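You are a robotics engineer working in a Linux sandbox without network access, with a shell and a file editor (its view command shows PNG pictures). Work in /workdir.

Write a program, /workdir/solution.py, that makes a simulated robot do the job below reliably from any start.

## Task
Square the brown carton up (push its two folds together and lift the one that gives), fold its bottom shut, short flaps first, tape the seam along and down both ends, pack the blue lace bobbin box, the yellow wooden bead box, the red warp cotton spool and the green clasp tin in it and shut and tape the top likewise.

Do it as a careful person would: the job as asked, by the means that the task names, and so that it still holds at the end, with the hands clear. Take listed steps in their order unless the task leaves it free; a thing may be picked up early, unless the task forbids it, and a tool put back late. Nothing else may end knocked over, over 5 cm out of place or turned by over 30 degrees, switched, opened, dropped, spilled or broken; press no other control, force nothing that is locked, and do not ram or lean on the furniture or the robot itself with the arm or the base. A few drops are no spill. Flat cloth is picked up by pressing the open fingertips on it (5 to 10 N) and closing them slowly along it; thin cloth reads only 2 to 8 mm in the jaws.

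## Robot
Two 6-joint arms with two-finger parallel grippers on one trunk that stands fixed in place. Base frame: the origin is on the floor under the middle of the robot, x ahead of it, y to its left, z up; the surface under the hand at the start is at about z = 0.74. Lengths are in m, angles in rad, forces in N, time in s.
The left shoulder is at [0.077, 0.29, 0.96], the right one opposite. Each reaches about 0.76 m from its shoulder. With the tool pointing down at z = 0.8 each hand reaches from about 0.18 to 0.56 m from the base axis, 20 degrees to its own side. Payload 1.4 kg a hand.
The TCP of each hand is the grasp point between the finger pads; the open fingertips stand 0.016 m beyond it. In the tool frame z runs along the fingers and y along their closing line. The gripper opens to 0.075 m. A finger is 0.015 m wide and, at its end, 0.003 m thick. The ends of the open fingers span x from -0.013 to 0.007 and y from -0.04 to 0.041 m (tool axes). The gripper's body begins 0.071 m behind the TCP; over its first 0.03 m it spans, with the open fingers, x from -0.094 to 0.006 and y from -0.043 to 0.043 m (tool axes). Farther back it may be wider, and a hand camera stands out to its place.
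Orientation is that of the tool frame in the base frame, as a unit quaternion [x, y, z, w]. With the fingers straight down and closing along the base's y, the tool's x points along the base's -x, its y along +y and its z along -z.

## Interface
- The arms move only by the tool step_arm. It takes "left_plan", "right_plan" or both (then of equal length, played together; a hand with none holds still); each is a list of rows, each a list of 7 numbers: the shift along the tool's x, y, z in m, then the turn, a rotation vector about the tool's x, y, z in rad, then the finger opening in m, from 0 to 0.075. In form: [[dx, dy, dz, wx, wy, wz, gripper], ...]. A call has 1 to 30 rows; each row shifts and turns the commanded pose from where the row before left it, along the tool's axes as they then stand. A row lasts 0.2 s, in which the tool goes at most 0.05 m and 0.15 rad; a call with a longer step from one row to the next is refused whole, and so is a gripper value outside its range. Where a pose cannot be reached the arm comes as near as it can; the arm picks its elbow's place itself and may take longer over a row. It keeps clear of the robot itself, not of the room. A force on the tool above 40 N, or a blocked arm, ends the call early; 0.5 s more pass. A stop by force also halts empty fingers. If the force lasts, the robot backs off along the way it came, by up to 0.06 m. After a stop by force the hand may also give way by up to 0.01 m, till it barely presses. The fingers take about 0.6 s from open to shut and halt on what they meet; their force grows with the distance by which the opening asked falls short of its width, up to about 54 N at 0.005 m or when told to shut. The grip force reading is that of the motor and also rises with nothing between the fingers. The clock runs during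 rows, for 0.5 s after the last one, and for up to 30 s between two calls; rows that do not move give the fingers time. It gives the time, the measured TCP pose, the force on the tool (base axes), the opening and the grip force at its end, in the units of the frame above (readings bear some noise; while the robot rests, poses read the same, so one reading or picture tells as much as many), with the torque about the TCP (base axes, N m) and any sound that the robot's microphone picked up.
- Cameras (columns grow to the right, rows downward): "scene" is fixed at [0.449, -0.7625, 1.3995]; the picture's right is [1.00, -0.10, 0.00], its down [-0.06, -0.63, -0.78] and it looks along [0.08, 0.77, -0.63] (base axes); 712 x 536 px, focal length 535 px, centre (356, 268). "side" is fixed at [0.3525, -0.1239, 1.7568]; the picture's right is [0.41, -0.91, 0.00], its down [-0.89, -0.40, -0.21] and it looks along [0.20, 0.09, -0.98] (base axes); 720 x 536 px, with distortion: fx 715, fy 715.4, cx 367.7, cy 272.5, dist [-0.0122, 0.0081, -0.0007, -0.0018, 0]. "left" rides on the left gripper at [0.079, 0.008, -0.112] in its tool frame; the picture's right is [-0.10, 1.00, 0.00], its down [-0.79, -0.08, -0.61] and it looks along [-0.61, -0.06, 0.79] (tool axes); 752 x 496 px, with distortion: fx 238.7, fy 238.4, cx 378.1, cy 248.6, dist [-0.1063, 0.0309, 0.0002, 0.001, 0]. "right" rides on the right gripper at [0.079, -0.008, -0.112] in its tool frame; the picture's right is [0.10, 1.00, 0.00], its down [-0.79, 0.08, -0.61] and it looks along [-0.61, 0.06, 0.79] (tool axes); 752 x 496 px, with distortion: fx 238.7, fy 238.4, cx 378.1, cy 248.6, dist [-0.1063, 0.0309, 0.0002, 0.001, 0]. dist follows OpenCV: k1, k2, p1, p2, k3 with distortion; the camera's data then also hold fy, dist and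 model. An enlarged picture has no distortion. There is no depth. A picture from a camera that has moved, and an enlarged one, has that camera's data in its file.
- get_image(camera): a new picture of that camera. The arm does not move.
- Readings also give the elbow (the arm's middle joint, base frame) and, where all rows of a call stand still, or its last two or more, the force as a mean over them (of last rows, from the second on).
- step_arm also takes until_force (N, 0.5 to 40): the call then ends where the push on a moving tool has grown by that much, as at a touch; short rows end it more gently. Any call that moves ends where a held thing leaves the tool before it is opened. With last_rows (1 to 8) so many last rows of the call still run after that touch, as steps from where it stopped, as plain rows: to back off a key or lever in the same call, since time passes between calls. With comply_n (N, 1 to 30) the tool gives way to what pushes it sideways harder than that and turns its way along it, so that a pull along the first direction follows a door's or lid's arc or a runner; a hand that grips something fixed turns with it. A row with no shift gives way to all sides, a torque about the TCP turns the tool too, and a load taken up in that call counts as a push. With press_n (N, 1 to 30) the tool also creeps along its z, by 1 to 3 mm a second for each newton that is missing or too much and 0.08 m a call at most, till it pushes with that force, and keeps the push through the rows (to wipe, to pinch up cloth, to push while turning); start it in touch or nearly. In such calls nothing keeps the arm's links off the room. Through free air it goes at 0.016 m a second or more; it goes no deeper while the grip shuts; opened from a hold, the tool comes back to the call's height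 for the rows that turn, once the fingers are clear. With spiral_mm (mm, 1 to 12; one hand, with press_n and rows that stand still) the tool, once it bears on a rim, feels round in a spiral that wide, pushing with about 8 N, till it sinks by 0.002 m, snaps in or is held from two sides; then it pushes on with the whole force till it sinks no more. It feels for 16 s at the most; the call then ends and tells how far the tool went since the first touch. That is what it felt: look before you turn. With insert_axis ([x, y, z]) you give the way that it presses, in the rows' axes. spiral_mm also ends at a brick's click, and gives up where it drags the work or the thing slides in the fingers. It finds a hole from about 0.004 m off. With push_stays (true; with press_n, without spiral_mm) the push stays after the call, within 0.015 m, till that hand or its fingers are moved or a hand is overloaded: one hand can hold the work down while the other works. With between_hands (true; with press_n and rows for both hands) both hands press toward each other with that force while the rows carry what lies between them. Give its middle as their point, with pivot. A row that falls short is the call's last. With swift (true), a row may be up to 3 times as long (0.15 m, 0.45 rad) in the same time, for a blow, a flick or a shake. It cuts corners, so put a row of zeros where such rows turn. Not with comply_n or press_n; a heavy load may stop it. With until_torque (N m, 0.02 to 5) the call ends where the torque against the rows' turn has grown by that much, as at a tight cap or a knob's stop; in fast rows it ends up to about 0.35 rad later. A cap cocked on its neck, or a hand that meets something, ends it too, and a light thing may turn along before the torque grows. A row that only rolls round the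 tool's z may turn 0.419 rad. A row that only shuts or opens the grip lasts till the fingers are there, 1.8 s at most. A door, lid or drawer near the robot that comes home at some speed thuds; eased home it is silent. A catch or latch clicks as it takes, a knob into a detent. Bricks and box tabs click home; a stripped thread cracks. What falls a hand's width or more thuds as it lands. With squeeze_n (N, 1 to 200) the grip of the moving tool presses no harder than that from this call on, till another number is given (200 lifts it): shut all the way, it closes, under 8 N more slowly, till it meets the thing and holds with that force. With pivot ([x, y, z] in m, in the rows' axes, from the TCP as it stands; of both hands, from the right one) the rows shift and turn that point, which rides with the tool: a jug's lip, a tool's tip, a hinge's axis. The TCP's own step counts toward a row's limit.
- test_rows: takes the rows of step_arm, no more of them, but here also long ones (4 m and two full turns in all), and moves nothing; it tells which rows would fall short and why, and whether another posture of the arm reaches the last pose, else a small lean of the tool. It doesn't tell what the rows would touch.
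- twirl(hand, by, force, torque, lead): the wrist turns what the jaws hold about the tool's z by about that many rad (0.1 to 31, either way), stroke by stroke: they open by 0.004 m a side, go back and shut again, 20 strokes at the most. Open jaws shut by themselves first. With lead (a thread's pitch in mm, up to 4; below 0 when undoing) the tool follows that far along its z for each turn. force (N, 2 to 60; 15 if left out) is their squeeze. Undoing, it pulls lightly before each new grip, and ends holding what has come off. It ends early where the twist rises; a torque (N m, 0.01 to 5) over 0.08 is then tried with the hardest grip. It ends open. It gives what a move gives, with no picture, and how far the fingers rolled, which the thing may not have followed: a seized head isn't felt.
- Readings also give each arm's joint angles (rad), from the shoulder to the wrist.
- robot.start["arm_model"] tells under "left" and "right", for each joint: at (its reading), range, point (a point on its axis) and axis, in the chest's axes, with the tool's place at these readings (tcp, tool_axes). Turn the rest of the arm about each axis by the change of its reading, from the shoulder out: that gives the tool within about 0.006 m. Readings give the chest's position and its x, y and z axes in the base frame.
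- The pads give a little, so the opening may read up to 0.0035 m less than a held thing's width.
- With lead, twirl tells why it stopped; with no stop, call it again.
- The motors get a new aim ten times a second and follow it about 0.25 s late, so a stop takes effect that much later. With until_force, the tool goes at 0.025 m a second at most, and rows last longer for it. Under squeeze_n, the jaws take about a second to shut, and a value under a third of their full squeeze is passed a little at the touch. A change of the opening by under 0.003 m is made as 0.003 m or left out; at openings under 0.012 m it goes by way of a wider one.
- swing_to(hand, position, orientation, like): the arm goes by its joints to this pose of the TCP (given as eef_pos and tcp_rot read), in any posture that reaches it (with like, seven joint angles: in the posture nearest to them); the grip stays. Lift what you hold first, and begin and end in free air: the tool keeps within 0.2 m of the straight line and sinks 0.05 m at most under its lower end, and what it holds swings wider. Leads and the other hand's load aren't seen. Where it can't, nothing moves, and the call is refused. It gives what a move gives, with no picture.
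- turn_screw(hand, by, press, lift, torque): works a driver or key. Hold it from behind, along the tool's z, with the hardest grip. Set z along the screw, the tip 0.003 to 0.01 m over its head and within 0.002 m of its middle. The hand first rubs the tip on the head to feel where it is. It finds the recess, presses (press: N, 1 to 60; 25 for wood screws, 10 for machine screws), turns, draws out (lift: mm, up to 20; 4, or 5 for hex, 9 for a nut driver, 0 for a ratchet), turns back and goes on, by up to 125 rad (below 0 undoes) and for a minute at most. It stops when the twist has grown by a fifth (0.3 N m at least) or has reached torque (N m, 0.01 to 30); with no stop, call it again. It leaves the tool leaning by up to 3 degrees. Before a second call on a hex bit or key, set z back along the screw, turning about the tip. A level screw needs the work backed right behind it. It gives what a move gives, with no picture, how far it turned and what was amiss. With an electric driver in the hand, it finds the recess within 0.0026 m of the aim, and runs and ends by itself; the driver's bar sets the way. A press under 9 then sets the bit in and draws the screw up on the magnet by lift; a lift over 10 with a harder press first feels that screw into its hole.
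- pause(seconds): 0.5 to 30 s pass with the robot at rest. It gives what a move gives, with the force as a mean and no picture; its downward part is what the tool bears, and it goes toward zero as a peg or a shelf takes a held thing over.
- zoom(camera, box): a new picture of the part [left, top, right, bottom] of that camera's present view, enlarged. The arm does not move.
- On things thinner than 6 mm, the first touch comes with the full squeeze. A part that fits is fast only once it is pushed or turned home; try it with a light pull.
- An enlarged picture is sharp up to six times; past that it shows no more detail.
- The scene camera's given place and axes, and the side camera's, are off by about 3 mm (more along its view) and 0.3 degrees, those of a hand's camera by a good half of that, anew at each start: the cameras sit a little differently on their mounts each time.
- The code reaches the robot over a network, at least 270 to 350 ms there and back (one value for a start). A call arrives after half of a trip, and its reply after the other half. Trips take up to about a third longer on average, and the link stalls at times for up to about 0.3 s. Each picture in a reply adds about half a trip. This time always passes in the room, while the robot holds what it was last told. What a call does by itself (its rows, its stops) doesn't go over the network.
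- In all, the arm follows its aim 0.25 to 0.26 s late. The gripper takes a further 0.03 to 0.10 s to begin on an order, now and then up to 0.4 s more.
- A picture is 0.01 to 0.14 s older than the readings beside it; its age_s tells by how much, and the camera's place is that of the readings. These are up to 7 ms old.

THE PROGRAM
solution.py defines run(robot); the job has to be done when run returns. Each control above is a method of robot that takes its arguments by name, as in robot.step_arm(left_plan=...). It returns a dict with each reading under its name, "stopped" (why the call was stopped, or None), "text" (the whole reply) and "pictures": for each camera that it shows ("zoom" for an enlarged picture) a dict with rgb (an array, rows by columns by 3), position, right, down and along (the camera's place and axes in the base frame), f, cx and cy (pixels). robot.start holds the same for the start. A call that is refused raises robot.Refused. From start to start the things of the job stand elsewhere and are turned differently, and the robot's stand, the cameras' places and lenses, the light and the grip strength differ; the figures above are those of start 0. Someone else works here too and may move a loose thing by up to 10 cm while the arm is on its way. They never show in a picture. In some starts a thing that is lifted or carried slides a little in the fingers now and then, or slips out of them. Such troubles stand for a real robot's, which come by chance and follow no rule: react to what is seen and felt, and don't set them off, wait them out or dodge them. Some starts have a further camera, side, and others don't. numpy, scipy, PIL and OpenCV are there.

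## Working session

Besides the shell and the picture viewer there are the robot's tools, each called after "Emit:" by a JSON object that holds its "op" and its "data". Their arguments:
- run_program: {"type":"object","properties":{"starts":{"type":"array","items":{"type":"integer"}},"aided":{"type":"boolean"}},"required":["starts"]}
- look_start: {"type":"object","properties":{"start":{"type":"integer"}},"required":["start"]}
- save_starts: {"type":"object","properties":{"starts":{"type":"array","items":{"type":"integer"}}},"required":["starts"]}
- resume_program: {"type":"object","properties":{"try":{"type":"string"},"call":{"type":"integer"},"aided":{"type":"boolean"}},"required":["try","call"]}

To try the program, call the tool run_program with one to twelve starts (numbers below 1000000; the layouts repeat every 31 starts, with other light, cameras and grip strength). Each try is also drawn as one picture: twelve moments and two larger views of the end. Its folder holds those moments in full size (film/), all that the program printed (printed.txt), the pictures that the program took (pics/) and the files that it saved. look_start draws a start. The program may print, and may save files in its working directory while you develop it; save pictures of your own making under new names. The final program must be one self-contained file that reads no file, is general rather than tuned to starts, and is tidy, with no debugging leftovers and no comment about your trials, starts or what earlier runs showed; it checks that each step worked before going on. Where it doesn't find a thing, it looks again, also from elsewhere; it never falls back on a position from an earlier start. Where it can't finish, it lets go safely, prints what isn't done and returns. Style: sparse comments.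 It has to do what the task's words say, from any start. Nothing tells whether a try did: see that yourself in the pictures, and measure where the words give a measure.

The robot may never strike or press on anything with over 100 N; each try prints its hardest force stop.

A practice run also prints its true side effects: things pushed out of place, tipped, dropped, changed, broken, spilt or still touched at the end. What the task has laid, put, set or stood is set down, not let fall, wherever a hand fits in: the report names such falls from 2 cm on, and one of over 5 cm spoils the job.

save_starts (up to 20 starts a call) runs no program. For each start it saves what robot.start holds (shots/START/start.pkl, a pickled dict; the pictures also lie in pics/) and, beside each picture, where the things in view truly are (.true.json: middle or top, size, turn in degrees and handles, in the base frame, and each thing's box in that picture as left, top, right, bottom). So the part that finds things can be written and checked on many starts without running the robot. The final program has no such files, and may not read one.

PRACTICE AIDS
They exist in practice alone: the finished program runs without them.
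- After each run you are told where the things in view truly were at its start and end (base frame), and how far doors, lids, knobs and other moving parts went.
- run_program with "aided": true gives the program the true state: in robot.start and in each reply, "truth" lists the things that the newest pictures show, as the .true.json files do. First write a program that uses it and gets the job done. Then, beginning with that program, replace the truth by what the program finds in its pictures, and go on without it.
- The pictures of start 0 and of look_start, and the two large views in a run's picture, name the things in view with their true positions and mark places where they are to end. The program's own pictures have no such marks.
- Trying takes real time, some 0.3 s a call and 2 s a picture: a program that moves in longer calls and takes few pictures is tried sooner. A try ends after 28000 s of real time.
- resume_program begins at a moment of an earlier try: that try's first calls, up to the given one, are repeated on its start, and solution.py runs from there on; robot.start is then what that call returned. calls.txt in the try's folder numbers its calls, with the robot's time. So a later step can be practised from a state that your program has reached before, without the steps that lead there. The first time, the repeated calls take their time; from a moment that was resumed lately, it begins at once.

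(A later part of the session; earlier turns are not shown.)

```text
truly, at the start (base frame, m): blue lace bobbin box middle [0.372, 0.214, 0.754], turned 80.0 degrees; brown carton inside top [0.4, -0.05, 0.813], turned -90.0 degrees; yellow wooden bead box middle [0.634, 0.239, 0.758], turned 33.0 degrees; red warp cotton spool middle [0.583, 0.091, 0.761], turned 24.0 degrees; green clasp tin middle [0.465, 0.113, 0.757], turned -9.0 degrees; brown carton front bottom flap middle [0.36, -0.05, 0.741], turned to 0.0 degrees (shut 90.0, open 0.0); brown carton left bottom flap middle [0.363, -0.02, 0.747], turned to 0.0 degrees (shut 90.0, open 0.0); brown carton back bottom flap middle [0.359, -0.19, 0.75], turned to 0.0 degrees (shut 90.0, open 0.0); brown carton left wall middle [0.445, -0.02, 0.747], turned to 2.0 degrees (shut 90.0, open 0.0); brown carton right bottom flap middle [0.363, -0.22, 0.744], turned to -0.0 degrees (shut 90.0, open 0.0); brown carton back wall middle [0.445, -0.19, 0.75], turned to 178.0 degrees (shut 90.0, open 0.0); brown carton right wall middle [0.445, -0.22, 0.744], turned to 2.0 degrees (shut 90.0, open 0.0); brown carton left top flap middle [0.527, -0.02, 0.747], turned to 0.0 degrees (shut 90.0, open 0.0); brown carton front top flap middle [0.53, -0.05, 0.741], turned to 0.0 degrees (shut 90.0, open 0.0); brown carton back top flap middle [0.53, -0.19, 0.75], turned to 0.0 degrees (shut 90.0, open 0.0); brown carton right top flap middle [0.527, -0.22, 0.744], turned to -0.0 degrees (shut 90.0, open 0.0)
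truly, at the end (base frame, m): brown carton middle [0.476, -0.094, 0.791], turned -44.0 degrees; red tape gun middle [0.466, -0.437, 0.769], turned 11.0 degrees; brown carton left top flap middle [0.379, -0.1, 0.838], turned to 90.0 degrees (shut 90.0, open 0.0); brown carton left wall middle [0.353, -0.075, 0.791], turned to 89.1 degrees (shut 90.0, open 0.0); brown carton front top flap middle [0.451, -0.119, 0.841], turned to 90.3 degrees (shut 90.0, open 0.0); brown carton back top flap middle [0.402, -0.172, 0.841], turned to 90.2 degrees (shut 90.0, open 0.0); brown carton back wall middle [0.377, -0.198, 0.791], turned to 90.9 degrees (shut 90.0, open 0.0); brown carton right wall middle [0.499, -0.217, 0.791], turned to 89.1 degrees (shut 90.0, open 0.0); brown carton right top flap middle [0.474, -0.192, 0.838], turned to 90.0 degrees (shut 90.0, open 0.0)
truly, parts that move: brown carton front bottom flap turns from 90 (shut) to 0 (open) degrees: 0 at the start, 0 to 90.5 on the way, 90 at the end; brown carton left bottom flap turns from 90 (shut) to 0 (open) degrees: 0 at the start, 0 to 159 on the way, 89.7 at the end; brown carton back bottom flap turns from 90 (shut) to 0 (open) degrees: 0 at the start, -30.1 to 90.4 on the way, 90 at the end; brown carton left wall turns from 90 (shut) to 0 (open) degrees: 2 at the start, 2 to 135 on the way, 89.1 at the end; brown carton right bottom flap turns from 90 (shut) to 0 (open) degrees: -0 at the start, -0 to 159.7 on the way, 89.7 at the end; brown carton back wall turns from 90 (shut) to 0 (open) degrees: 178 at the start, 45 to 178 on the way, 90.9 at the end; brown carton right wall turns from 90 (shut) to 0 (open) degrees: 2 at the start, 2 to 135 on the way, 89.1 at the end; brown carton left top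 flap turns from 90 (shut) to 0 (open) degrees: 0 at the start, -98.3 to 141.4 on the way, 90 at the end
Setback: the carton has moved
Setback: the green clasp tin has moved

start 54: the program ran to its end; ended at 1013 s after 558 calls; force stops 0; side effects: none; picture: runs/073_start54/film.png
truly, at the start (base frame, m): blue lace bobbin box middle [0.33, 0.256, 0.754], turned -83.0 degrees; brown carton inside top [0.35, -0.005, 0.813], turned -88.0 degrees; yellow wooden bead box middle [0.463, 0.367, 0.758], turned -13.0 degrees; red warp cotton spool middle [0.503, 0.287, 0.761], turned 161.0 degrees; green clasp tin middle [0.646, 0.123, 0.757], turned 12.0 degrees; brown carton front bottom flap middle [0.309, -0.006, 0.741], turned to 0.0 degrees (shut 90.0, open 0.0); brown carton left bottom flap middle [0.312, 0.024, 0.747], turned to 0.0 degrees (shut 90.0, open 0.0); brown carton back bottom flap middle [0.314, -0.146, 0.75], turned to 0.0 degrees (shut 90.0, open 0.0); brown carton left wall middle [0.394, 0.026, 0.747], turned to 2.0 degrees (shut 90.0, open 0.0); brown carton right bottom flap middle [0.318, -0.176, 0.744], turned to -0.0 degrees (shut 90.0, open 0.0); brown carton back wall middle [0.399, -0.144, 0.75], turned to 178.0 degrees (shut 90.0, open 0.0); brown carton right wall middle [0.4, -0.174, 0.744], turned to 2.0 degrees (shut 90.0, open 0.0); brown carton left top flap middle [0.476, 0.029, 0.747], turned to 0.0 degrees (shut 90.0, open 0.0); brown carton front top flap middle [0.48, -0.001, 0.741], turned to 0.0 degrees (shut 90.0, open 0.0); brown carton back top flap middle [0.484, -0.141, 0.75], turned to 0.0 degrees (shut 90.0, open 0.0); brown carton right top flap middle [0.482, -0.171, 0.744], turned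 to -0.0 degrees (shut 90.0, open 0.0)
truly, at the end (base frame, m): brown carton middle [0.461, -0.104, 0.791], turned -40.0 degrees; red tape gun middle [0.555, -0.381, 0.769], turned 7.0 degrees; brown carton right wall middle [0.494, -0.224, 0.791], turned to 89.2 degrees (shut 90.0, open 0.0); brown carton right top flap middle [0.467, -0.202, 0.838], turned to 90.0 degrees (shut 90.0, open 0.0); brown carton left top flap middle [0.365, -0.117, 0.838], turned to 90.0 degrees (shut 90.0, open 0.0); brown carton back wall middle [0.371, -0.215, 0.791], turned to 90.8 degrees (shut 90.0, open 0.0); brown carton left wall middle [0.338, -0.095, 0.791], turned to 89.2 degrees (shut 90.0, open 0.0); brown carton back top flap middle [0.394, -0.188, 0.841], turned to 90.2 degrees (shut 90.0, open 0.0); brown carton front top flap middle [0.438, -0.131, 0.841], turned to 90.3 degrees (shut 90.0, open 0.0)
truly, parts that move: brown carton front bottom flap turns from 90 (shut) to 0 (open) degrees: 0 at the start, -1.1 to 90.5 on the way, 90 at the end; brown carton left bottom flap turns from 90 (shut) to 0 (open) degrees: 0 at the start, 0 to 158.1 on the way, 89.7 at the end; brown carton back bottom flap turns from 90 (shut) to 0 (open) degrees: 0 at the start, -30.3 to 90.5 on the way, 90 at the end; brown carton left wall turns from 90 (shut) to 0 (open) degrees: 2 at the start, 2 to 135 on the way, 89.2 at the end; brown carton right bottom flap turns from 90 (shut) to 0 (open) degrees: -0 at the start, -0 to 162.3 on the way, 89.7 at the end; brown carton back wall turns from 90 (shut) to 0 (open) degrees: 178 at the start, 45 to 178 on the way, 90.8 at the end; brown carton right wall turns from 90 (shut) to 0 (open) degrees: 2 at the start, 2 to 135 on the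 way, 89.2 at the end; brown carton left top flap turns from 90 (shut) to 0 (open) degrees: 0 at the start, -89 to 141.1 on the way, 90 at the end
Setback: a short flap stays up

start 41: the program ran to its end; ended at 2007 s after 1097 calls; force stops 0; side effects: none; picture: runs/073_start41/film.png
truly, at the start (base frame, m): brown carton middle [0.409, -0.129, 0.741], turned -75.0 degrees; blue lace bobbin box middle [0.423, 0.158, 0.754], turned -23.0 degrees; brown carton inside top [0.366, -0.14, 0.813], turned -75.0 degrees; yellow wooden bead box middle [0.478, 0.045, 0.758], turned 31.0 degrees; red warp cotton spool middle [0.62, 0.122, 0.761], turned -64.0 degrees; green clasp tin middle [0.659, 0.024, 0.757], turned -102.0 degrees; brown carton back bottom flap middle [0.363, -0.286, 0.75], turned to 0.0 degrees (shut 90.0, open 0.0); brown carton back wall middle [0.445, -0.264, 0.75], turned to 178.0 degrees (shut 90.0, open 0.0); brown carton front bottom flap middle [0.327, -0.151, 0.741], turned to 0.0 degrees (shut 90.0, open 0.0); brown carton right bottom flap middle [0.374, -0.314, 0.744], turned to -0.0 degrees (shut 90.0, open 0.0); brown carton left bottom flap middle [0.322, -0.121, 0.747], turned to 0.0 degrees (shut 90.0, open 0.0); brown carton right wall middle [0.453, -0.293, 0.744], turned to 2.0 degrees (shut 90.0, open 0.0); brown carton left wall middle [0.402, -0.1, 0.747], turned to 2.0 degrees (shut 90.0, open 0.0); brown carton back top flap middle [0.528, -0.242, 0.75], turned to 0.0 degrees (shut 90.0, open 0.0); brown carton right top flap middle [0.532, -0.272, 0.744], turned to -0.0 degrees (shut 90.0, open 0.0); brown carton front top flap middle [0.492, -0.107, 0.741], turned to 0.0 degrees (shut 90.0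, open 0.0)
truly, at the end (base frame, m): brown carton middle [0.48, -0.087, 0.791], turned -44.0 degrees; yellow wooden bead box middle [0.476, 0.258, 0.758], turned 5.0 degrees; red tape gun middle [0.475, -0.506, 0.769], turned 27.0 degrees; brown carton left top flap middle [0.384, -0.093, 0.838], turned to 90.6 degrees (shut 90.0, open 0.0); brown carton right wall middle [0.504, -0.21, 0.791], turned to 88.9 degrees (shut 90.0, open 0.0); brown carton back wall middle [0.382, -0.192, 0.791], turned to 91.1 degrees (shut 90.0, open 0.0); brown carton left wall middle [0.358, -0.069, 0.791], turned to 88.9 degrees (shut 90.0, open 0.0); brown carton right top flap middle [0.478, -0.186, 0.838], turned to 90.1 degrees (shut 90.0, open 0.0); brown carton front top flap middle [0.455, -0.113, 0.841], turned to 90.4 degrees (shut 90.0, open 0.0); door lever middle [0.139, 0.472, 1.021], turned to -0.0 degrees (shut 0.0, open 40.0); brown carton back top flap middle [0.407, -0.167, 0.841], turned to 90.3 degrees (shut 90.0, open 0.0)
truly, parts that move: brown carton back bottom flap turns from 90 (shut) to 0 (open) degrees: 0 at the start, -30.5 to 90.4 on the way, 90 at the end; brown carton back wall turns from 90 (shut) to 0 (open) degrees: 178 at the start, 45 to 178 on the way, 91.1 at the end; brown carton front bottom flap turns from 90 (shut) to 0 (open) degrees: 0 at the start, 0 to 90.5 on the way, 90 at the end; brown carton right bottom flap turns from 90 (shut) to 0 (open) degrees: -0 at the start, -0 to 160.7 on the way, 89.7 at the end; brown carton left bottom flap turns from 90 (shut) to 0 (open) degrees: 0 at the start, 0 to 159.5 on the way, 89.7 at the end; brown carton right wall turns from 90 (shut) to 0 (open) degrees: 2 at the start, 2 to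 135 on the way, 88.9 at the end; brown carton left wall turns from 90 (shut) to 0 (open) degrees: 2 at the start, 2 to 135 on the way, 88.9 at the end; brown carton back top flap turns from 90 (shut) to 0 (open) degrees: 0 at the start, 0 to 90.4 on the way, 90.3 at the end
Setback: the gun slipped from the fingers
Setback: the gun slipped from the fingers
Setback: the blue lace bobbin box slipped from the fingers
Setback: the yellow wooden bead box slipped from the fingers
Setback: a long flap stays up
Setback: the tape does not cover the seam and both ends
Setback: the tape does not cover the seam and both ends
Setback: the tape does not cover the seam and both ends
Setback: the tape does not cover the seam and both ends
Setback: the tape does not cover the seam and both ends
Setback: the tape does not cover the seam and both ends
Setback: the tape does not cover the seam and both ends
Setback: the gun has moved
Setback: the gun has moved
```

```bash
cd /workdir; ls; ls src; wc -l src/*.py; ls runs | tail -15
```

```text
__pycache__
dev
last.sh
logs.sh
pics
runs
shots
solution.py
src
st.py
start0
a_base.py
b_arm.py
build.sh
c_geo.py
cfg.py
d_eye.py
dev.py
e_find.py
f_carton.py
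f_things.py
fake.py
g_square.py
h_fold.py
i_tape.py
j_turn.py
k_pack.py
l_job.py
lib.py
old
x_job.py
x_t.py
x_t2.py
   127 src/a_base.py
   223 src/b_arm.py
   105 src/c_geo.py
     1 src/cfg.py
   293 src/d_eye.py
   191 src/dev.py
   193 src/e_find.py
   147 src/f_carton.py
   153 src/f_things.py
    68 src/fake.py
    95 src/g_square.py
    90 src/h_fold.py
   124 src/i_tape.py
   125 src/j_turn.py
   120 src/k_pack.py
   139 src/l_job.py
    72 src/lib.py
    18 src/x_job.py
    12 src/x_t.py
    38 src/x_t2.py
  2334 total
072_start24
072_start5
072_start9
073_start16
073_start17
073_start25
073_start26
073_start27
073_start28
073_start29
073_start30
073_start35
073_start37
073_start41
073_start54
```

```bash
cd /workdir; for s in 17 41; do echo "== $s"; grep -E 'STEP|!!|taped|span|seat|packed' runs/073_start$s/log.txt | cut -c1-170 | head -120; done
```

```text
== 17
==== STEP 0 find the things t 0.0
==== STEP 1 make room t 42.1
   !!route right 1 0.004 [ 0.065 -0.032]
!!SETBACK put_aside the right arm has no free way
   !!route right 1 0.004 [ 0.065 -0.036]
!!SETBACK put_aside the right arm has no free way
   !!route right 1 0.004 [ 0.065 -0.037]
!!SETBACK put_aside the right arm has no free way
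   !!route right 1 0.004 [ 0.065 -0.036]
!!SETBACK put_aside the right arm has no free way
   !!route right 1 0.004 [ 0.065 -0.036]
!!SETBACK put_aside the right arm has no free way
   !!route right 1 0.004 [ 0.065 -0.037]
!!SETBACK put_aside the right arm has no free way
   !!route right 1 0.004 [ 0.065 -0.034]
!!SETBACK put_aside the right arm has no free way
   !!route right 1 0.004 [ 0.065 -0.036]
!!SETBACK put_aside the right arm has no free way
== 41
==== STEP 0 find the things t 0.0
==== STEP 1 make room t 41.6
==== STEP 2 square the carton up t 90.1
==== STEP 3 stand it bottom up t 152.1
==== STEP 4 fold the bottom shut t 184.1
   span 6 0.1279
==== STEP 5 tape the bottom t 253.1
!!SETBACK seal the gun slipped from the fingers
!!SETBACK seal the gun slipped from the fingers
   seat 0.946 22197.0
   seat 0.944 22149.5
   taped [0.414 0.458 0.258]
==== STEP 6 change ends t 420.6
==== STEP 7 turn the carton over t 420.6
==== STEP 8 open the top t 495.5
==== STEP 9 pack the blue lace bobbin box t 544.2
!!SETBACK pack the blue lace bobbin box slipped from the fingers
   packed blue lace bobbin box [-0.0004  0.0584  0.0553] 0.26 33 ([0.424, 0.159, 0.754], -23.0, 0)
   packed blue lace bobbin box [0.0457 0.0108 1.5666] 0.85 89 ([0.488, -0.168, 0.76], 97.0, 0)
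==== STEP 10 pack the yellow wooden bead box t 670.8
!!SETBACK pack the yellow wooden bead box slipped from the fingers
   packed yellow wooden bead box [0.06   0.0196 1.6001] 0.62 29 ([0.476, 0.258, 0.758], 5.0, 0)
==== STEP 11 pack the red warp cotton spool t 719.8
   packed red warp cotton spool [-0.0059 -0.0079 -1.5703] 0.64 48 ([0.439, -0.19, 0.765], -150.0, 0)
==== STEP 12 pack the green clasp tin t 789.5
   packed green clasp tin [-0.0018 -0.06   -1.5245] 0.62 59 ([0.45, -0.242, 0.764], 74.0, 0)
==== STEP 13 fold the top shut t 864.1
   span 6 0.1328
   span 10 0.1263
   span 14 0.1004
!!SETBACK shut a long flap stays up
   span 6 0.1097
==== STEP 14 tape the top t 1022.4
   seat 0.972 22093.0
   seat 0.967 21992.5
   taped [0.0082 0.36   0.2088]
!!SETBACK seal the tape does not cover the seam and both ends
   seat 0.996 22479.5
   seat 0.995 22383.5
   taped [-0.0002  0.364   0.186 ]
!!SETBACK seal the tape does not cover the seam and both ends
   seat 0.993 22399.0
   seat 0.987 22285.0
   taped [0.008  0.4146 0.2161]
!!SETBACK seal the tape does not cover the seam and both ends
   seat 0.969 22178.0
   seat 0.964 22083.0
   taped [0.0144 0.4126 0.1961]
!!SETBACK seal the tape does not cover the seam and both ends
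   seat 0.997 22282.5
   seat 0.992 22168.0
   taped [0.0039 0.406  0.192 ]
!!SETBACK seal the tape does not cover the seam and both ends
   seat 0.995 21812.0
   seat 0.99 21747.5
   taped [0.0124 0.3761 0.1919]
!!SETBACK seal the tape does not cover the seam and both ends
   seat 0.991 22473.5
   seat 0.983 22356.5
   taped [0.0118 0.3747 0.1788]
!!SETBACK seal the tape does not cover the seam and both ends
   seat 0.996 18809.0
   seat 0.992 18663.0
   taped [0.4097 0.4435 0.2404]
==== STEP 15 put the tape gun back t 1969.7
!!SETBACK put_back the gun has moved
!!SETBACK put_back the gun has moved
```

```bash
cd /workdir/src; cat a_base.py b_arm.py c_geo.py
```

```text
import re

import numpy as np
import cv2
from scipy import ndimage
from scipy.linalg import block_diag
from scipy.optimize import differential_evolution
from scipy.spatial import ConvexHull
from scipy.spatial.transform import Rotation as Rot

TABLE = 0.74
UP = np.array([0.0, 0.0, 1.0])
HANDS = ('left', 'right')
OPEN = 0.075
TIP = 0.016
rad = np.radians


class Trouble(Exception):
    """A step went wrong and is to be tried again."""


class Stuck(Exception):
    """A step goes wrong each time."""


def other(hand):
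    return HANDS[hand == 'left']


def vec(*a):
    return np.array(a, float)


def unit(v):
    v = np.asarray(v, float)
    return v / np.linalg.norm(v)


def rot(axis, angle):
    return Rot.from_rotvec(unit(axis) * angle).as_matrix()


def frame(z, x):
    """Tool axes with the fingers along z and the camera side as near to x as can be."""
    z = unit(z)
    x = unit(np.asarray(x, float) - z * (z @ x))
    return np.column_stack([x, np.cross(z, x), z])


def heading(a):
    return vec(np.cos(a), np.sin(a), 0)


def bearing(v):
    return np.arctan2(v[1], v[0])


def wrap(a, period=2 * np.pi):
    return (a + period / 2) % period - period / 2


def mix(a, b, angle):
    return np.cos(angle) * a + np.sin(angle) * b


def cheapest(cost, *bounds):
    found = differential_evolution(lambda x: cost(*x), bounds, popsize=9, maxiter=30, tol=0.02, seed=0, polish=False)
    return found.x, found.fun


class Pose:
    def __init__(self, p, R):
        self.p = np.array(p, float)
        self.R = np.array(R, float)

    def __mul__(self, o):
        return Pose(self.p + self.R @ o.p, self.R @ o.R)

    def __call__(self, x):
        return np.asarray(x, float) @ self.R.T + self.p

    def inv(self):
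        return Pose(-self.R.T @ self.p, self.R.T)

    def shifted(self, d):
        return Pose(self.p + d, self.R)

    def back(self, d):
        return Pose(self.p - d * self.R[:, 2], self.R)

    def turned(self, axis, angle, about=None):
        r = rot(axis, angle)
        c = self.p if about is None else np.asarray(about, float)
        return Pose(c + r @ (self.p - c), r @ self.R)

    def toward(self, o, t):
        w = Rot.from_matrix(self.R.T @ o.R).as_rotvec()
        return Pose(self.p + t * (o.p - self.p), self.R @ Rot.from_rotvec(t * w).as_matrix())

    def gap(self, o):
        return np.linalg.norm(o.p - self.p), Rot.from_matrix(self.R.T @ o.R).magnitude()

    def near(self, o, distance, degrees):
        return (np.array(self.gap(o)) < (distance, rad(degrees))).all()

    @property
    def yaw(self):
        return bearing(self.R[:, 0])


def flat_pose(p, yaw):
    return Pose(p, rot(UP, yaw))


def on_table(x):
    return flat_pose((x[0], x[1], TABLE), x[2])


def numbers(pose):
    return vec(pose.p[0], pose.p[1], pose.yaw)


def tip_pose(tip, z, x):
    return Pose(tip, frame(z, x)).back(TIP)


# ---------------------------------------------------------------- arms

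SIDE = {'left': -1, 'right': 1}
UPPER, FORE, CRANK = 0.264, np.hypot(0.245, 0.06), np.arctan2(0.06, 0.245)
LINK, REACH, OFFSET = 0.074, 0.1663, 0.044
LOW = vec(-2.583, -1.536, 0.035, -1.536, 0.035, -2.059)
HIGH = vec(3.019, 2.059, 3.054, 1.536, 3.107, 2.059)
STIFFNESS = vec(320, 320, 320, 18, 12, 10)
LEVEL = np.array([[0, 0, 1], [0, 1, 0], [-1, 0, 0.0]])
# For each arm, as measured at the start: joint zeros, shoulder shift and tool shift.
FAULT = {h: np.zeros(12) for h in HANDS}


def shoulder(hand):
    return vec(0.06, -0.3 * SIDE[hand], 0.96)


def rot_y(a):
    c, s = np.cos(a), np.sin(a)
    return np.array([[c, 0, s], [0, 1, 0], [-s, 0, c]])


def rot_z(a):
    c, s = np.cos(a), np.sin(a)
    return np.array([[c, -s, 0], [s, c, 0], [0, 0, 1]])


def joints(hand, pose):
    """Joint angles for a tool pose, and how much farther the arm could stretch."""
    s = SIDE[hand]
    w = pose((-OFFSET, 0, -REACH)) - shoulder(hand)
    azimuth = bearing(w)
    local = rot_z(-azimuth) @ pose.R
    z = local[:, 2]
    yaw = np.arcsin(np.clip(z[1], -1, 1))
    pitch = wrap(np.arctan2(-z[2], z[0]) - 1) + 1
    roll = bearing(((rot_y(pitch) @ rot_z(yaw) @ LEVEL).T @ local)[:, 0])
    a, b = np.hypot(w[0], w[1]) - 0.02 - LINK * np.cos(pitch), w[2] + LINK * np.sin(pitch)
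    d = np.hypot(a, b)
    bend = np.arccos(np.clip((d * d - UPPER ** 2 - FORE ** 2) / (2 * UPPER * FORE), -1, 0.98))
    lean = np.arctan2(a, b) - np.arctan2(FORE * np.sin(bend), UPPER + FORE * np.cos(bend))
    q = vec(s * azimuth, lean, bend + CRANK, pitch - lean - bend - CRANK + np.pi / 2, np.pi / 2 - s * yaw, s * roll)
    return q, UPPER + FORE - 0.008 - d


def chain(hand, q):
    """Elbow, pitch joint, wrist and tool pose for joint angles."""
    s = SIDE[hand]
    pitch = q[1] + q[2] + q[3] - np.pi / 2
    out = heading(s * q[0])
    elbow = shoulder(hand) + 0.02 * out + UPPER * mix(UP, out, q[1])
    knuckle = elbow + FORE * mix(UP, out, q[1] + q[2] - CRANK)
    wrist = knuckle + LINK * mix(out, -UP, pitch)
    R = rot_z(s * q[0]) @ rot_y(pitch) @ rot_z(s * (np.pi / 2 - q[4])) @ LEVEL @ rot_z(s * q[5])
    return elbow, knuckle, wrist, Pose(wrist + R @ (OFFSET, 0, REACH), R)


def tool(hand, q):
    return chain(hand, q)[3]


def margin(hand, poses):
    """How far the joints stay from their limits, and from the wrist's dead point."""
    def least(pose):
        q, slack = joints(hand, pose.shifted(-FAULT[hand][6:9]))
        q -= FAULT[hand][:6]
        return min((q - LOW).min(), (HIGH - q).min(), 8 * slack, rad(80) - abs(q[4] - np.pi / 2))
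    return min(map(least, poses))


def eased(hand, pose, room=rad(8)):
    """The pose, pitched about the fingertips as little as it takes to lie well within reach."""
    across = np.cross(UP, pose.p - shoulder(hand))
    options = [pose.turned(across, rad(a), pose((0, 0, TIP))) for a in sorted(range(-60, 61, 2), key=abs)]
    return max(options, key=lambda p: min(margin(hand, [p]), room))


def within_reach(hand, pose):
    return pose if margin(hand, [pose]) > rad(1) else eased(hand, pose, rad(2))


def leaning(hand, pose, force, at=None):
    """The command under which the soft arm, held at pose, pushes with force at a point."""
    q = joints(hand, pose)[0]
    local = pose.inv()(pose((0, 0, TIP)) if at is None else at)
    here = tool(hand, q)(local)
    torque = vec(*[(tool(hand, q + 1e-4 * e)(local) - here) @ force / 1e-4 for e in np.eye(6)])
    return tool(hand, q + torque / STIFFNESS)


def actual(hand, pose, fault):
    """Where a hand truly is, given its reading."""
    true = tool(hand, joints(hand, pose)[0] + fault[:6])
    return Pose(true(fault[9:]) + fault[6:9], true.R)


def nominal(hand, pose):
    fault = FAULT[hand]
    q = joints(hand, Pose(pose(-fault[9:]) - fault[6:9], pose.R))[0] - fault[:6]
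    return tool(hand, np.clip(q, np.maximum(LOW + 0.025, vec(-9, -9, CRANK + 0.2, -9, -9, -9)), HIGH - 0.025))


class Arms:
    """Moves the hands by true poses."""

    def __init__(self, robot):
        self.robot = robot
        self.state = robot.start
        FAULT.update({h: np.zeros(12) for h in HANDS})
        self.sent = {h: self.reading(h) for h in HANDS}
        self.cmd = dict(self.sent)
        self.grip = {h: OPEN for h in HANDS}
        self.astray = set()
        self.things, self.held = {}, {}
        self.heard = ''

    def reading(self, hand):
        return Pose(self.state[hand + '_eef_pos'], Rot.from_quat(self.state[hand + '_tcp_rot']).as_matrix())

    def read(self, hand):
        return actual(hand, self.reading(hand), FAULT[hand])

    def force(self, hand):
        return np.array(self.state[hand + '_ft_force'])

    def opening(self, hand):
        return self.state[hand + '_opening']

    def correct(self, hand, fault):
        FAULT[hand] = fault
        self.cmd[hand] = actual(hand, self.sent[hand], fault)

    def send(self, track, **options):
        """Gives the reason if the call ended early."""
        plans = {}
        for h, poses in track.items():
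            steps = [a.inv() * b for a, b in zip([self.sent[h]] + poses, poses)]
            plans[h + '_plan'] = [[*map(float, s.p), *map(float, Rot.from_matrix(s.R).as_rotvec()), float(self.grip[h])]
                                  for s in steps]
        self.state = self.robot.step_arm(**plans, **options)
        self.sent.update({h: poses[-1] for h, poses in track.items()})
        self.heard += self.state.get('heard') or ''
        ended = self.state['stopped'] or ''.join(re.findall('out of reach.*', self.state['text']))
        if not (ended or all(self.reading(h).near(self.sent[h], 0.09, 30) for h in track)):
            ended = 'it did not follow its rows'
        for h in HANDS:
            if self.state['stopped'] or ended and h in track:
                self.sent[h] = self.reading(h)
                self.astray.add(h)
            self.correct(h, FAULT[h])
        for h, (name, width, _, _) in list(self.held.items()):
            if self.opening(h) < width - 0.012 or f'({h} hand): the held thing left' in ended:
                del self.held[h]
                self.things.pop(name, None)
                raise Trouble(f'the {name} slipped from the fingers')
        return ended

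    def play(self, track, loose=False, **options):
        """A row just out of reach is left out. With a loose hold, as on a flap, the rows go on once after it has left the fingers."""
        bridge = ()
        while count := min(30, max(map(len, track.values()))):
            ended = self.send({h: t[:count] for h, t in track.items()}, **options)
            if 'out of reach' in ended and 'other arm' not in ended:
                count = max(int(re.search(r'row (\d+)', ended)[1]), len(bridge) + 1)
            elif 'held thing left' in ended and loose:
                loose, count = False, int(re.search(r'row (\d+)', ended)[1]) - 1
            elif ended:
                raise Trouble(f'an arm was stopped: {ended}')
            bridge = (0.3, 0.65) if ended else ()
            track = {h: [self.sent[h].toward(p, k) for p in t[count:count + 1] for k in bridge] + t[count:] for h, t in track.items()}

    def follow(self, ways, between, step, turn, grip, rest, **options):
        self.grip.update(grip or {})
        for h in grip or {}:
            ways.setdefault(h, [self.cmd[h]])
        track, last = {h: [self.sent[h]] for h in ways}, dict(self.cmd)
        for k in range(max(map(len, ways.values()))):
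            goals = {h: within_reach(h, w[min(k, len(w) - 1)]) for h, w in ways.items()}
            legs = {h: between(h, last[h], goals[h]) for h in ways}
            n = 1
            while True:
                rows = {h: track[h][-1:] + [nominal(h, leg(i / n)) for i in range(1, n + 1)] for h, leg in legs.items()}
                worst = max(max(d / step, a / turn) for r in rows.values() for d, a in map(Pose.gap, r, r[1:]))
                worst = max(worst, *[np.abs(np.diff([joints(h, p)[0][:3] for p in r], axis=0)).max() / 0.135 for h, r in rows.items()])
                if worst <= 1.0001:
                    break
                if n > 150:
                    raise Trouble('no smooth way for an arm')
                n = max(n + 1, int(n * worst))
            last = goals
            for h in ways:
                track[h] += rows[h][1:]
        self.play({h: t[1:] + t[-1:] * rest for h, t in track.items()}, **options)

    @staticmethod
    def ways(left, right):
        return {h: [w] if isinstance(w, Pose) else list(w) for h, w in zip(HANDS, (left, right)) if w is not None}

    def move(self, left=None, right=None, step=0.025, turn=0.12, grip=None, rest=0, **options):
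        """Straight legs through the given poses; both hands keep in step."""
        self.follow(self.ways(left, right), lambda h, a, b: lambda t: a.toward(b, t), step, turn, grip, rest, **options)

    def travel(self, left=None, right=None, step=0.048, turn=0.145, grip=None, rest=0, **options):
        """Like move, with each leg even in the joint angles."""
        def between(h, a, b):
            qa, qb = joints(h, a)[0], joints(h, b)[0]
            return lambda t: a if t == 0 else b if t == 1 else tool(h, qa + t * (qb - qa))
        self.follow(self.ways(left, right), between, step, turn, grip, rest, **options)

    def reset(self, hand, pose=None):
        """In free air: makes the robot's commanded pose a known one again, where the hand is or at a reading."""
        like = np.insert(joints(hand, pose)[0], 2, 0).tolist() if pose else list(self.state[hand + '_joint angles'])
        pose = pose or self.reading(hand)
        self.state = self.robot.swing_to(hand=hand, position=pose.p.tolist(), orientation=Rot.from_matrix(pose.R).as_quat().tolist(), like=like)
        self.sent[hand] = pose
        self.correct(hand, FAULT[hand])
        self.astray.discard(hand)

    def pause(self, seconds):
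        self.state = self.robot.pause(seconds=seconds)

    def jaws(self, hand, opening, squeeze=200):
        self.move(grip={hand: opening}, rest=2, squeeze_n=squeeze)


# ---------------------------------------------------------------- room for the hands

PLATFORM = flat_pose((-0.03, 0, 0.8), 0), (0.2, 0.43, 0.05)
WALL = flat_pose((0, 0.76, 1), 0), (1, 0.3, 1)
NOTHING = np.zeros((0, 4))


def hand_balls(opening=0.0):
    """The hand as balls (x, y, z, radius) in the tool frame."""
    balls = []
    for s in (-1, 1):
        y = s * opening / 2
        balls += [(x, y + s * r, z, r) for z, r, xs in ((0.013, 0.002, (0.005, -0.011)), (-0.005, 0.0045, (0.003, -0.013)),
                                                        (-0.025, 0.0075, (0, -0.02)), (-0.045, 0.011, (-0.004, -0.035)),
                                                        (-0.062, 0.014, (-0.008, -0.035, -0.064))) for x in xs]
        balls += [(x, s * 0.031, -0.085, 0.013) for x in (-0.006, -0.044, -0.082)]
    balls += [(x, 0, -0.085, 0.013) for x in (-0.006, -0.082)]
    balls += [(-0.044, 0, z, 0.033) for z in (-0.115, -0.14)] + [(-0.044, 0, -0.17, 0.045)]
    balls += [(0.079, 0, -0.112, 0.02), (0.05, 0, -0.12, 0.008), (0.025, 0, -0.127, 0.008), (0, 0, -0.133, 0.008)]
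    return np.array(balls)


def placed(pose, balls):
    return np.column_stack([pose(balls[:, :3]), balls[:, 3]])


def arm_balls(hand, pose, opening=0.0, load=NOTHING):
    elbow, knuckle, wrist, _ = chain(hand, joints(hand, pose)[0])
    motor = wrist + 0.062 * np.cross(unit(wrist - knuckle), unit(np.cross(UP, wrist - shoulder(hand))))
    links = [(*(knuckle + wrist) / 2, 0.045), (*motor, 0.037)] + [(*(knuckle + t * (elbow - knuckle)), 0.042) for t in np.linspace(0, 1, 5)]
    links += [(*(elbow + t * (shoulder(hand) - elbow)), 0.045) for t in (0.2, 0.4, 0.6, 0.8, 1)]
    return np.vstack([placed(pose, hand_balls(opening)), placed(pose, load), links])


def clear_of_box(balls, pose, half):
    d = np.abs(pose.inv()(balls[:, :3])) - half
    return (np.linalg.norm(np.maximum(d, 0), axis=1) + np.minimum(d.max(axis=1), 0) - balls[:, 3]).min()


def clear_of_balls(a, b):
    return (np.linalg.norm(a[:, None, :3] - b[None, :, :3], axis=2) - a[:, None, 3] - b[None, :, 3]).min()


def clear_of_room(balls, boxes):
    return min([(balls[:, 2] - balls[:, 3]).min() - TABLE] + [clear_of_box(balls, *b) for b in boxes])


def route(hand, start, goal, boxes, avoided, opening, load):
    """Poses to pass on the way, even in the joint angles, that keep clear of the boxes and the other arm."""
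    def room(pose):
        balls = arm_balls(hand, pose, opening, load)
        return min(clear_of_room(balls, boxes), clear_of_balls(balls, avoided))

    ends = [(p.p, room(p)) for p in (start, goal)]

    def worst(way):
        q = [joints(hand, p)[0] for p in [start] + way]
        found = 1.0
        for a, b in zip(q, q[1:]):
            for t in np.linspace(0, 1, 3 + int(np.abs(b - a).max() / 0.12))[1:]:
                pose = tool(hand, a + t * (b - a))
                need = min([0.035] + [c + 0.25 * np.linalg.norm(pose.p - p) - 0.004 for p, c in ends])
                found = min(found, room(pose) - need)
        return found

    def lifted(pose, up, home):
        return eased(hand, pose.shifted(up * UP + home * unit((shoulder(hand) - pose.p) * (1, 1, 0))))

    options = [[goal]]
    for up, home in (0.05, 0), (0.1, 0), (0.15, 0.03), (0.2, 0.06), (0.1, 0.1), (0.25, 0.1):
        top = max(start.p[2], goal.p[2]) + up - 0.05
        a, b = [lifted(p, max(top - p.p[2], up / 2), home) for p in (start, goal)]
        middle = lifted(tool(hand, (joints(hand, start)[0] + joints(hand, goal)[0]) / 2), up, home)
        options += [w for w in ([middle, goal], [a, goal], [b, goal], [a, b, goal], [a, middle, b, goal]) if margin(hand, w[:-1]) > rad(2)]
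    best, most = None, -1.0
    for way in options:
        found = worst(way)
        if found > most:
            best, most = way, found
        if most >= 0:
            break
    return best, most


def go(A, boxes, grip=None, **goals):
    """Takes the hands through free air to their goals."""
    ways = {}
    for h, goal in goals.items():
        o = other(h)
        there, bound = [arm_balls(o, p, A.grip[o], A.load[o]) for p in (A.cmd[o], goals.get(o, A.cmd[o]))]
        opening = (grip or {}).get(h, A.grip[h])
        ways[h], room = route(h, A.cmd[h], goal, boxes, np.vstack([there, bound]), max(A.grip[h], opening), A.load[h])
        mine = arm_balls(h, goal, opening)
        ends = clear_of_room(mine, boxes), clear_of_balls(mine, bound)
        if room < -0.012 or ends[0] < 0.004 or ends[1] < 0.03:
            log('   !!route', h, len(ways[h]), round(room, 3), np.round(ends, 3))
        if room < -0.04 or ends[1] < 0.005 or clear_of_box(mine, *WALL) < -0.02:
            raise Trouble(f'the {h} arm has no free way')
    if ways:
        A.travel(**ways, grip=grip)
    for h in A.astray & set(goals):
        A.reset(h)
        A.travel(**{h: goals[h]})
```

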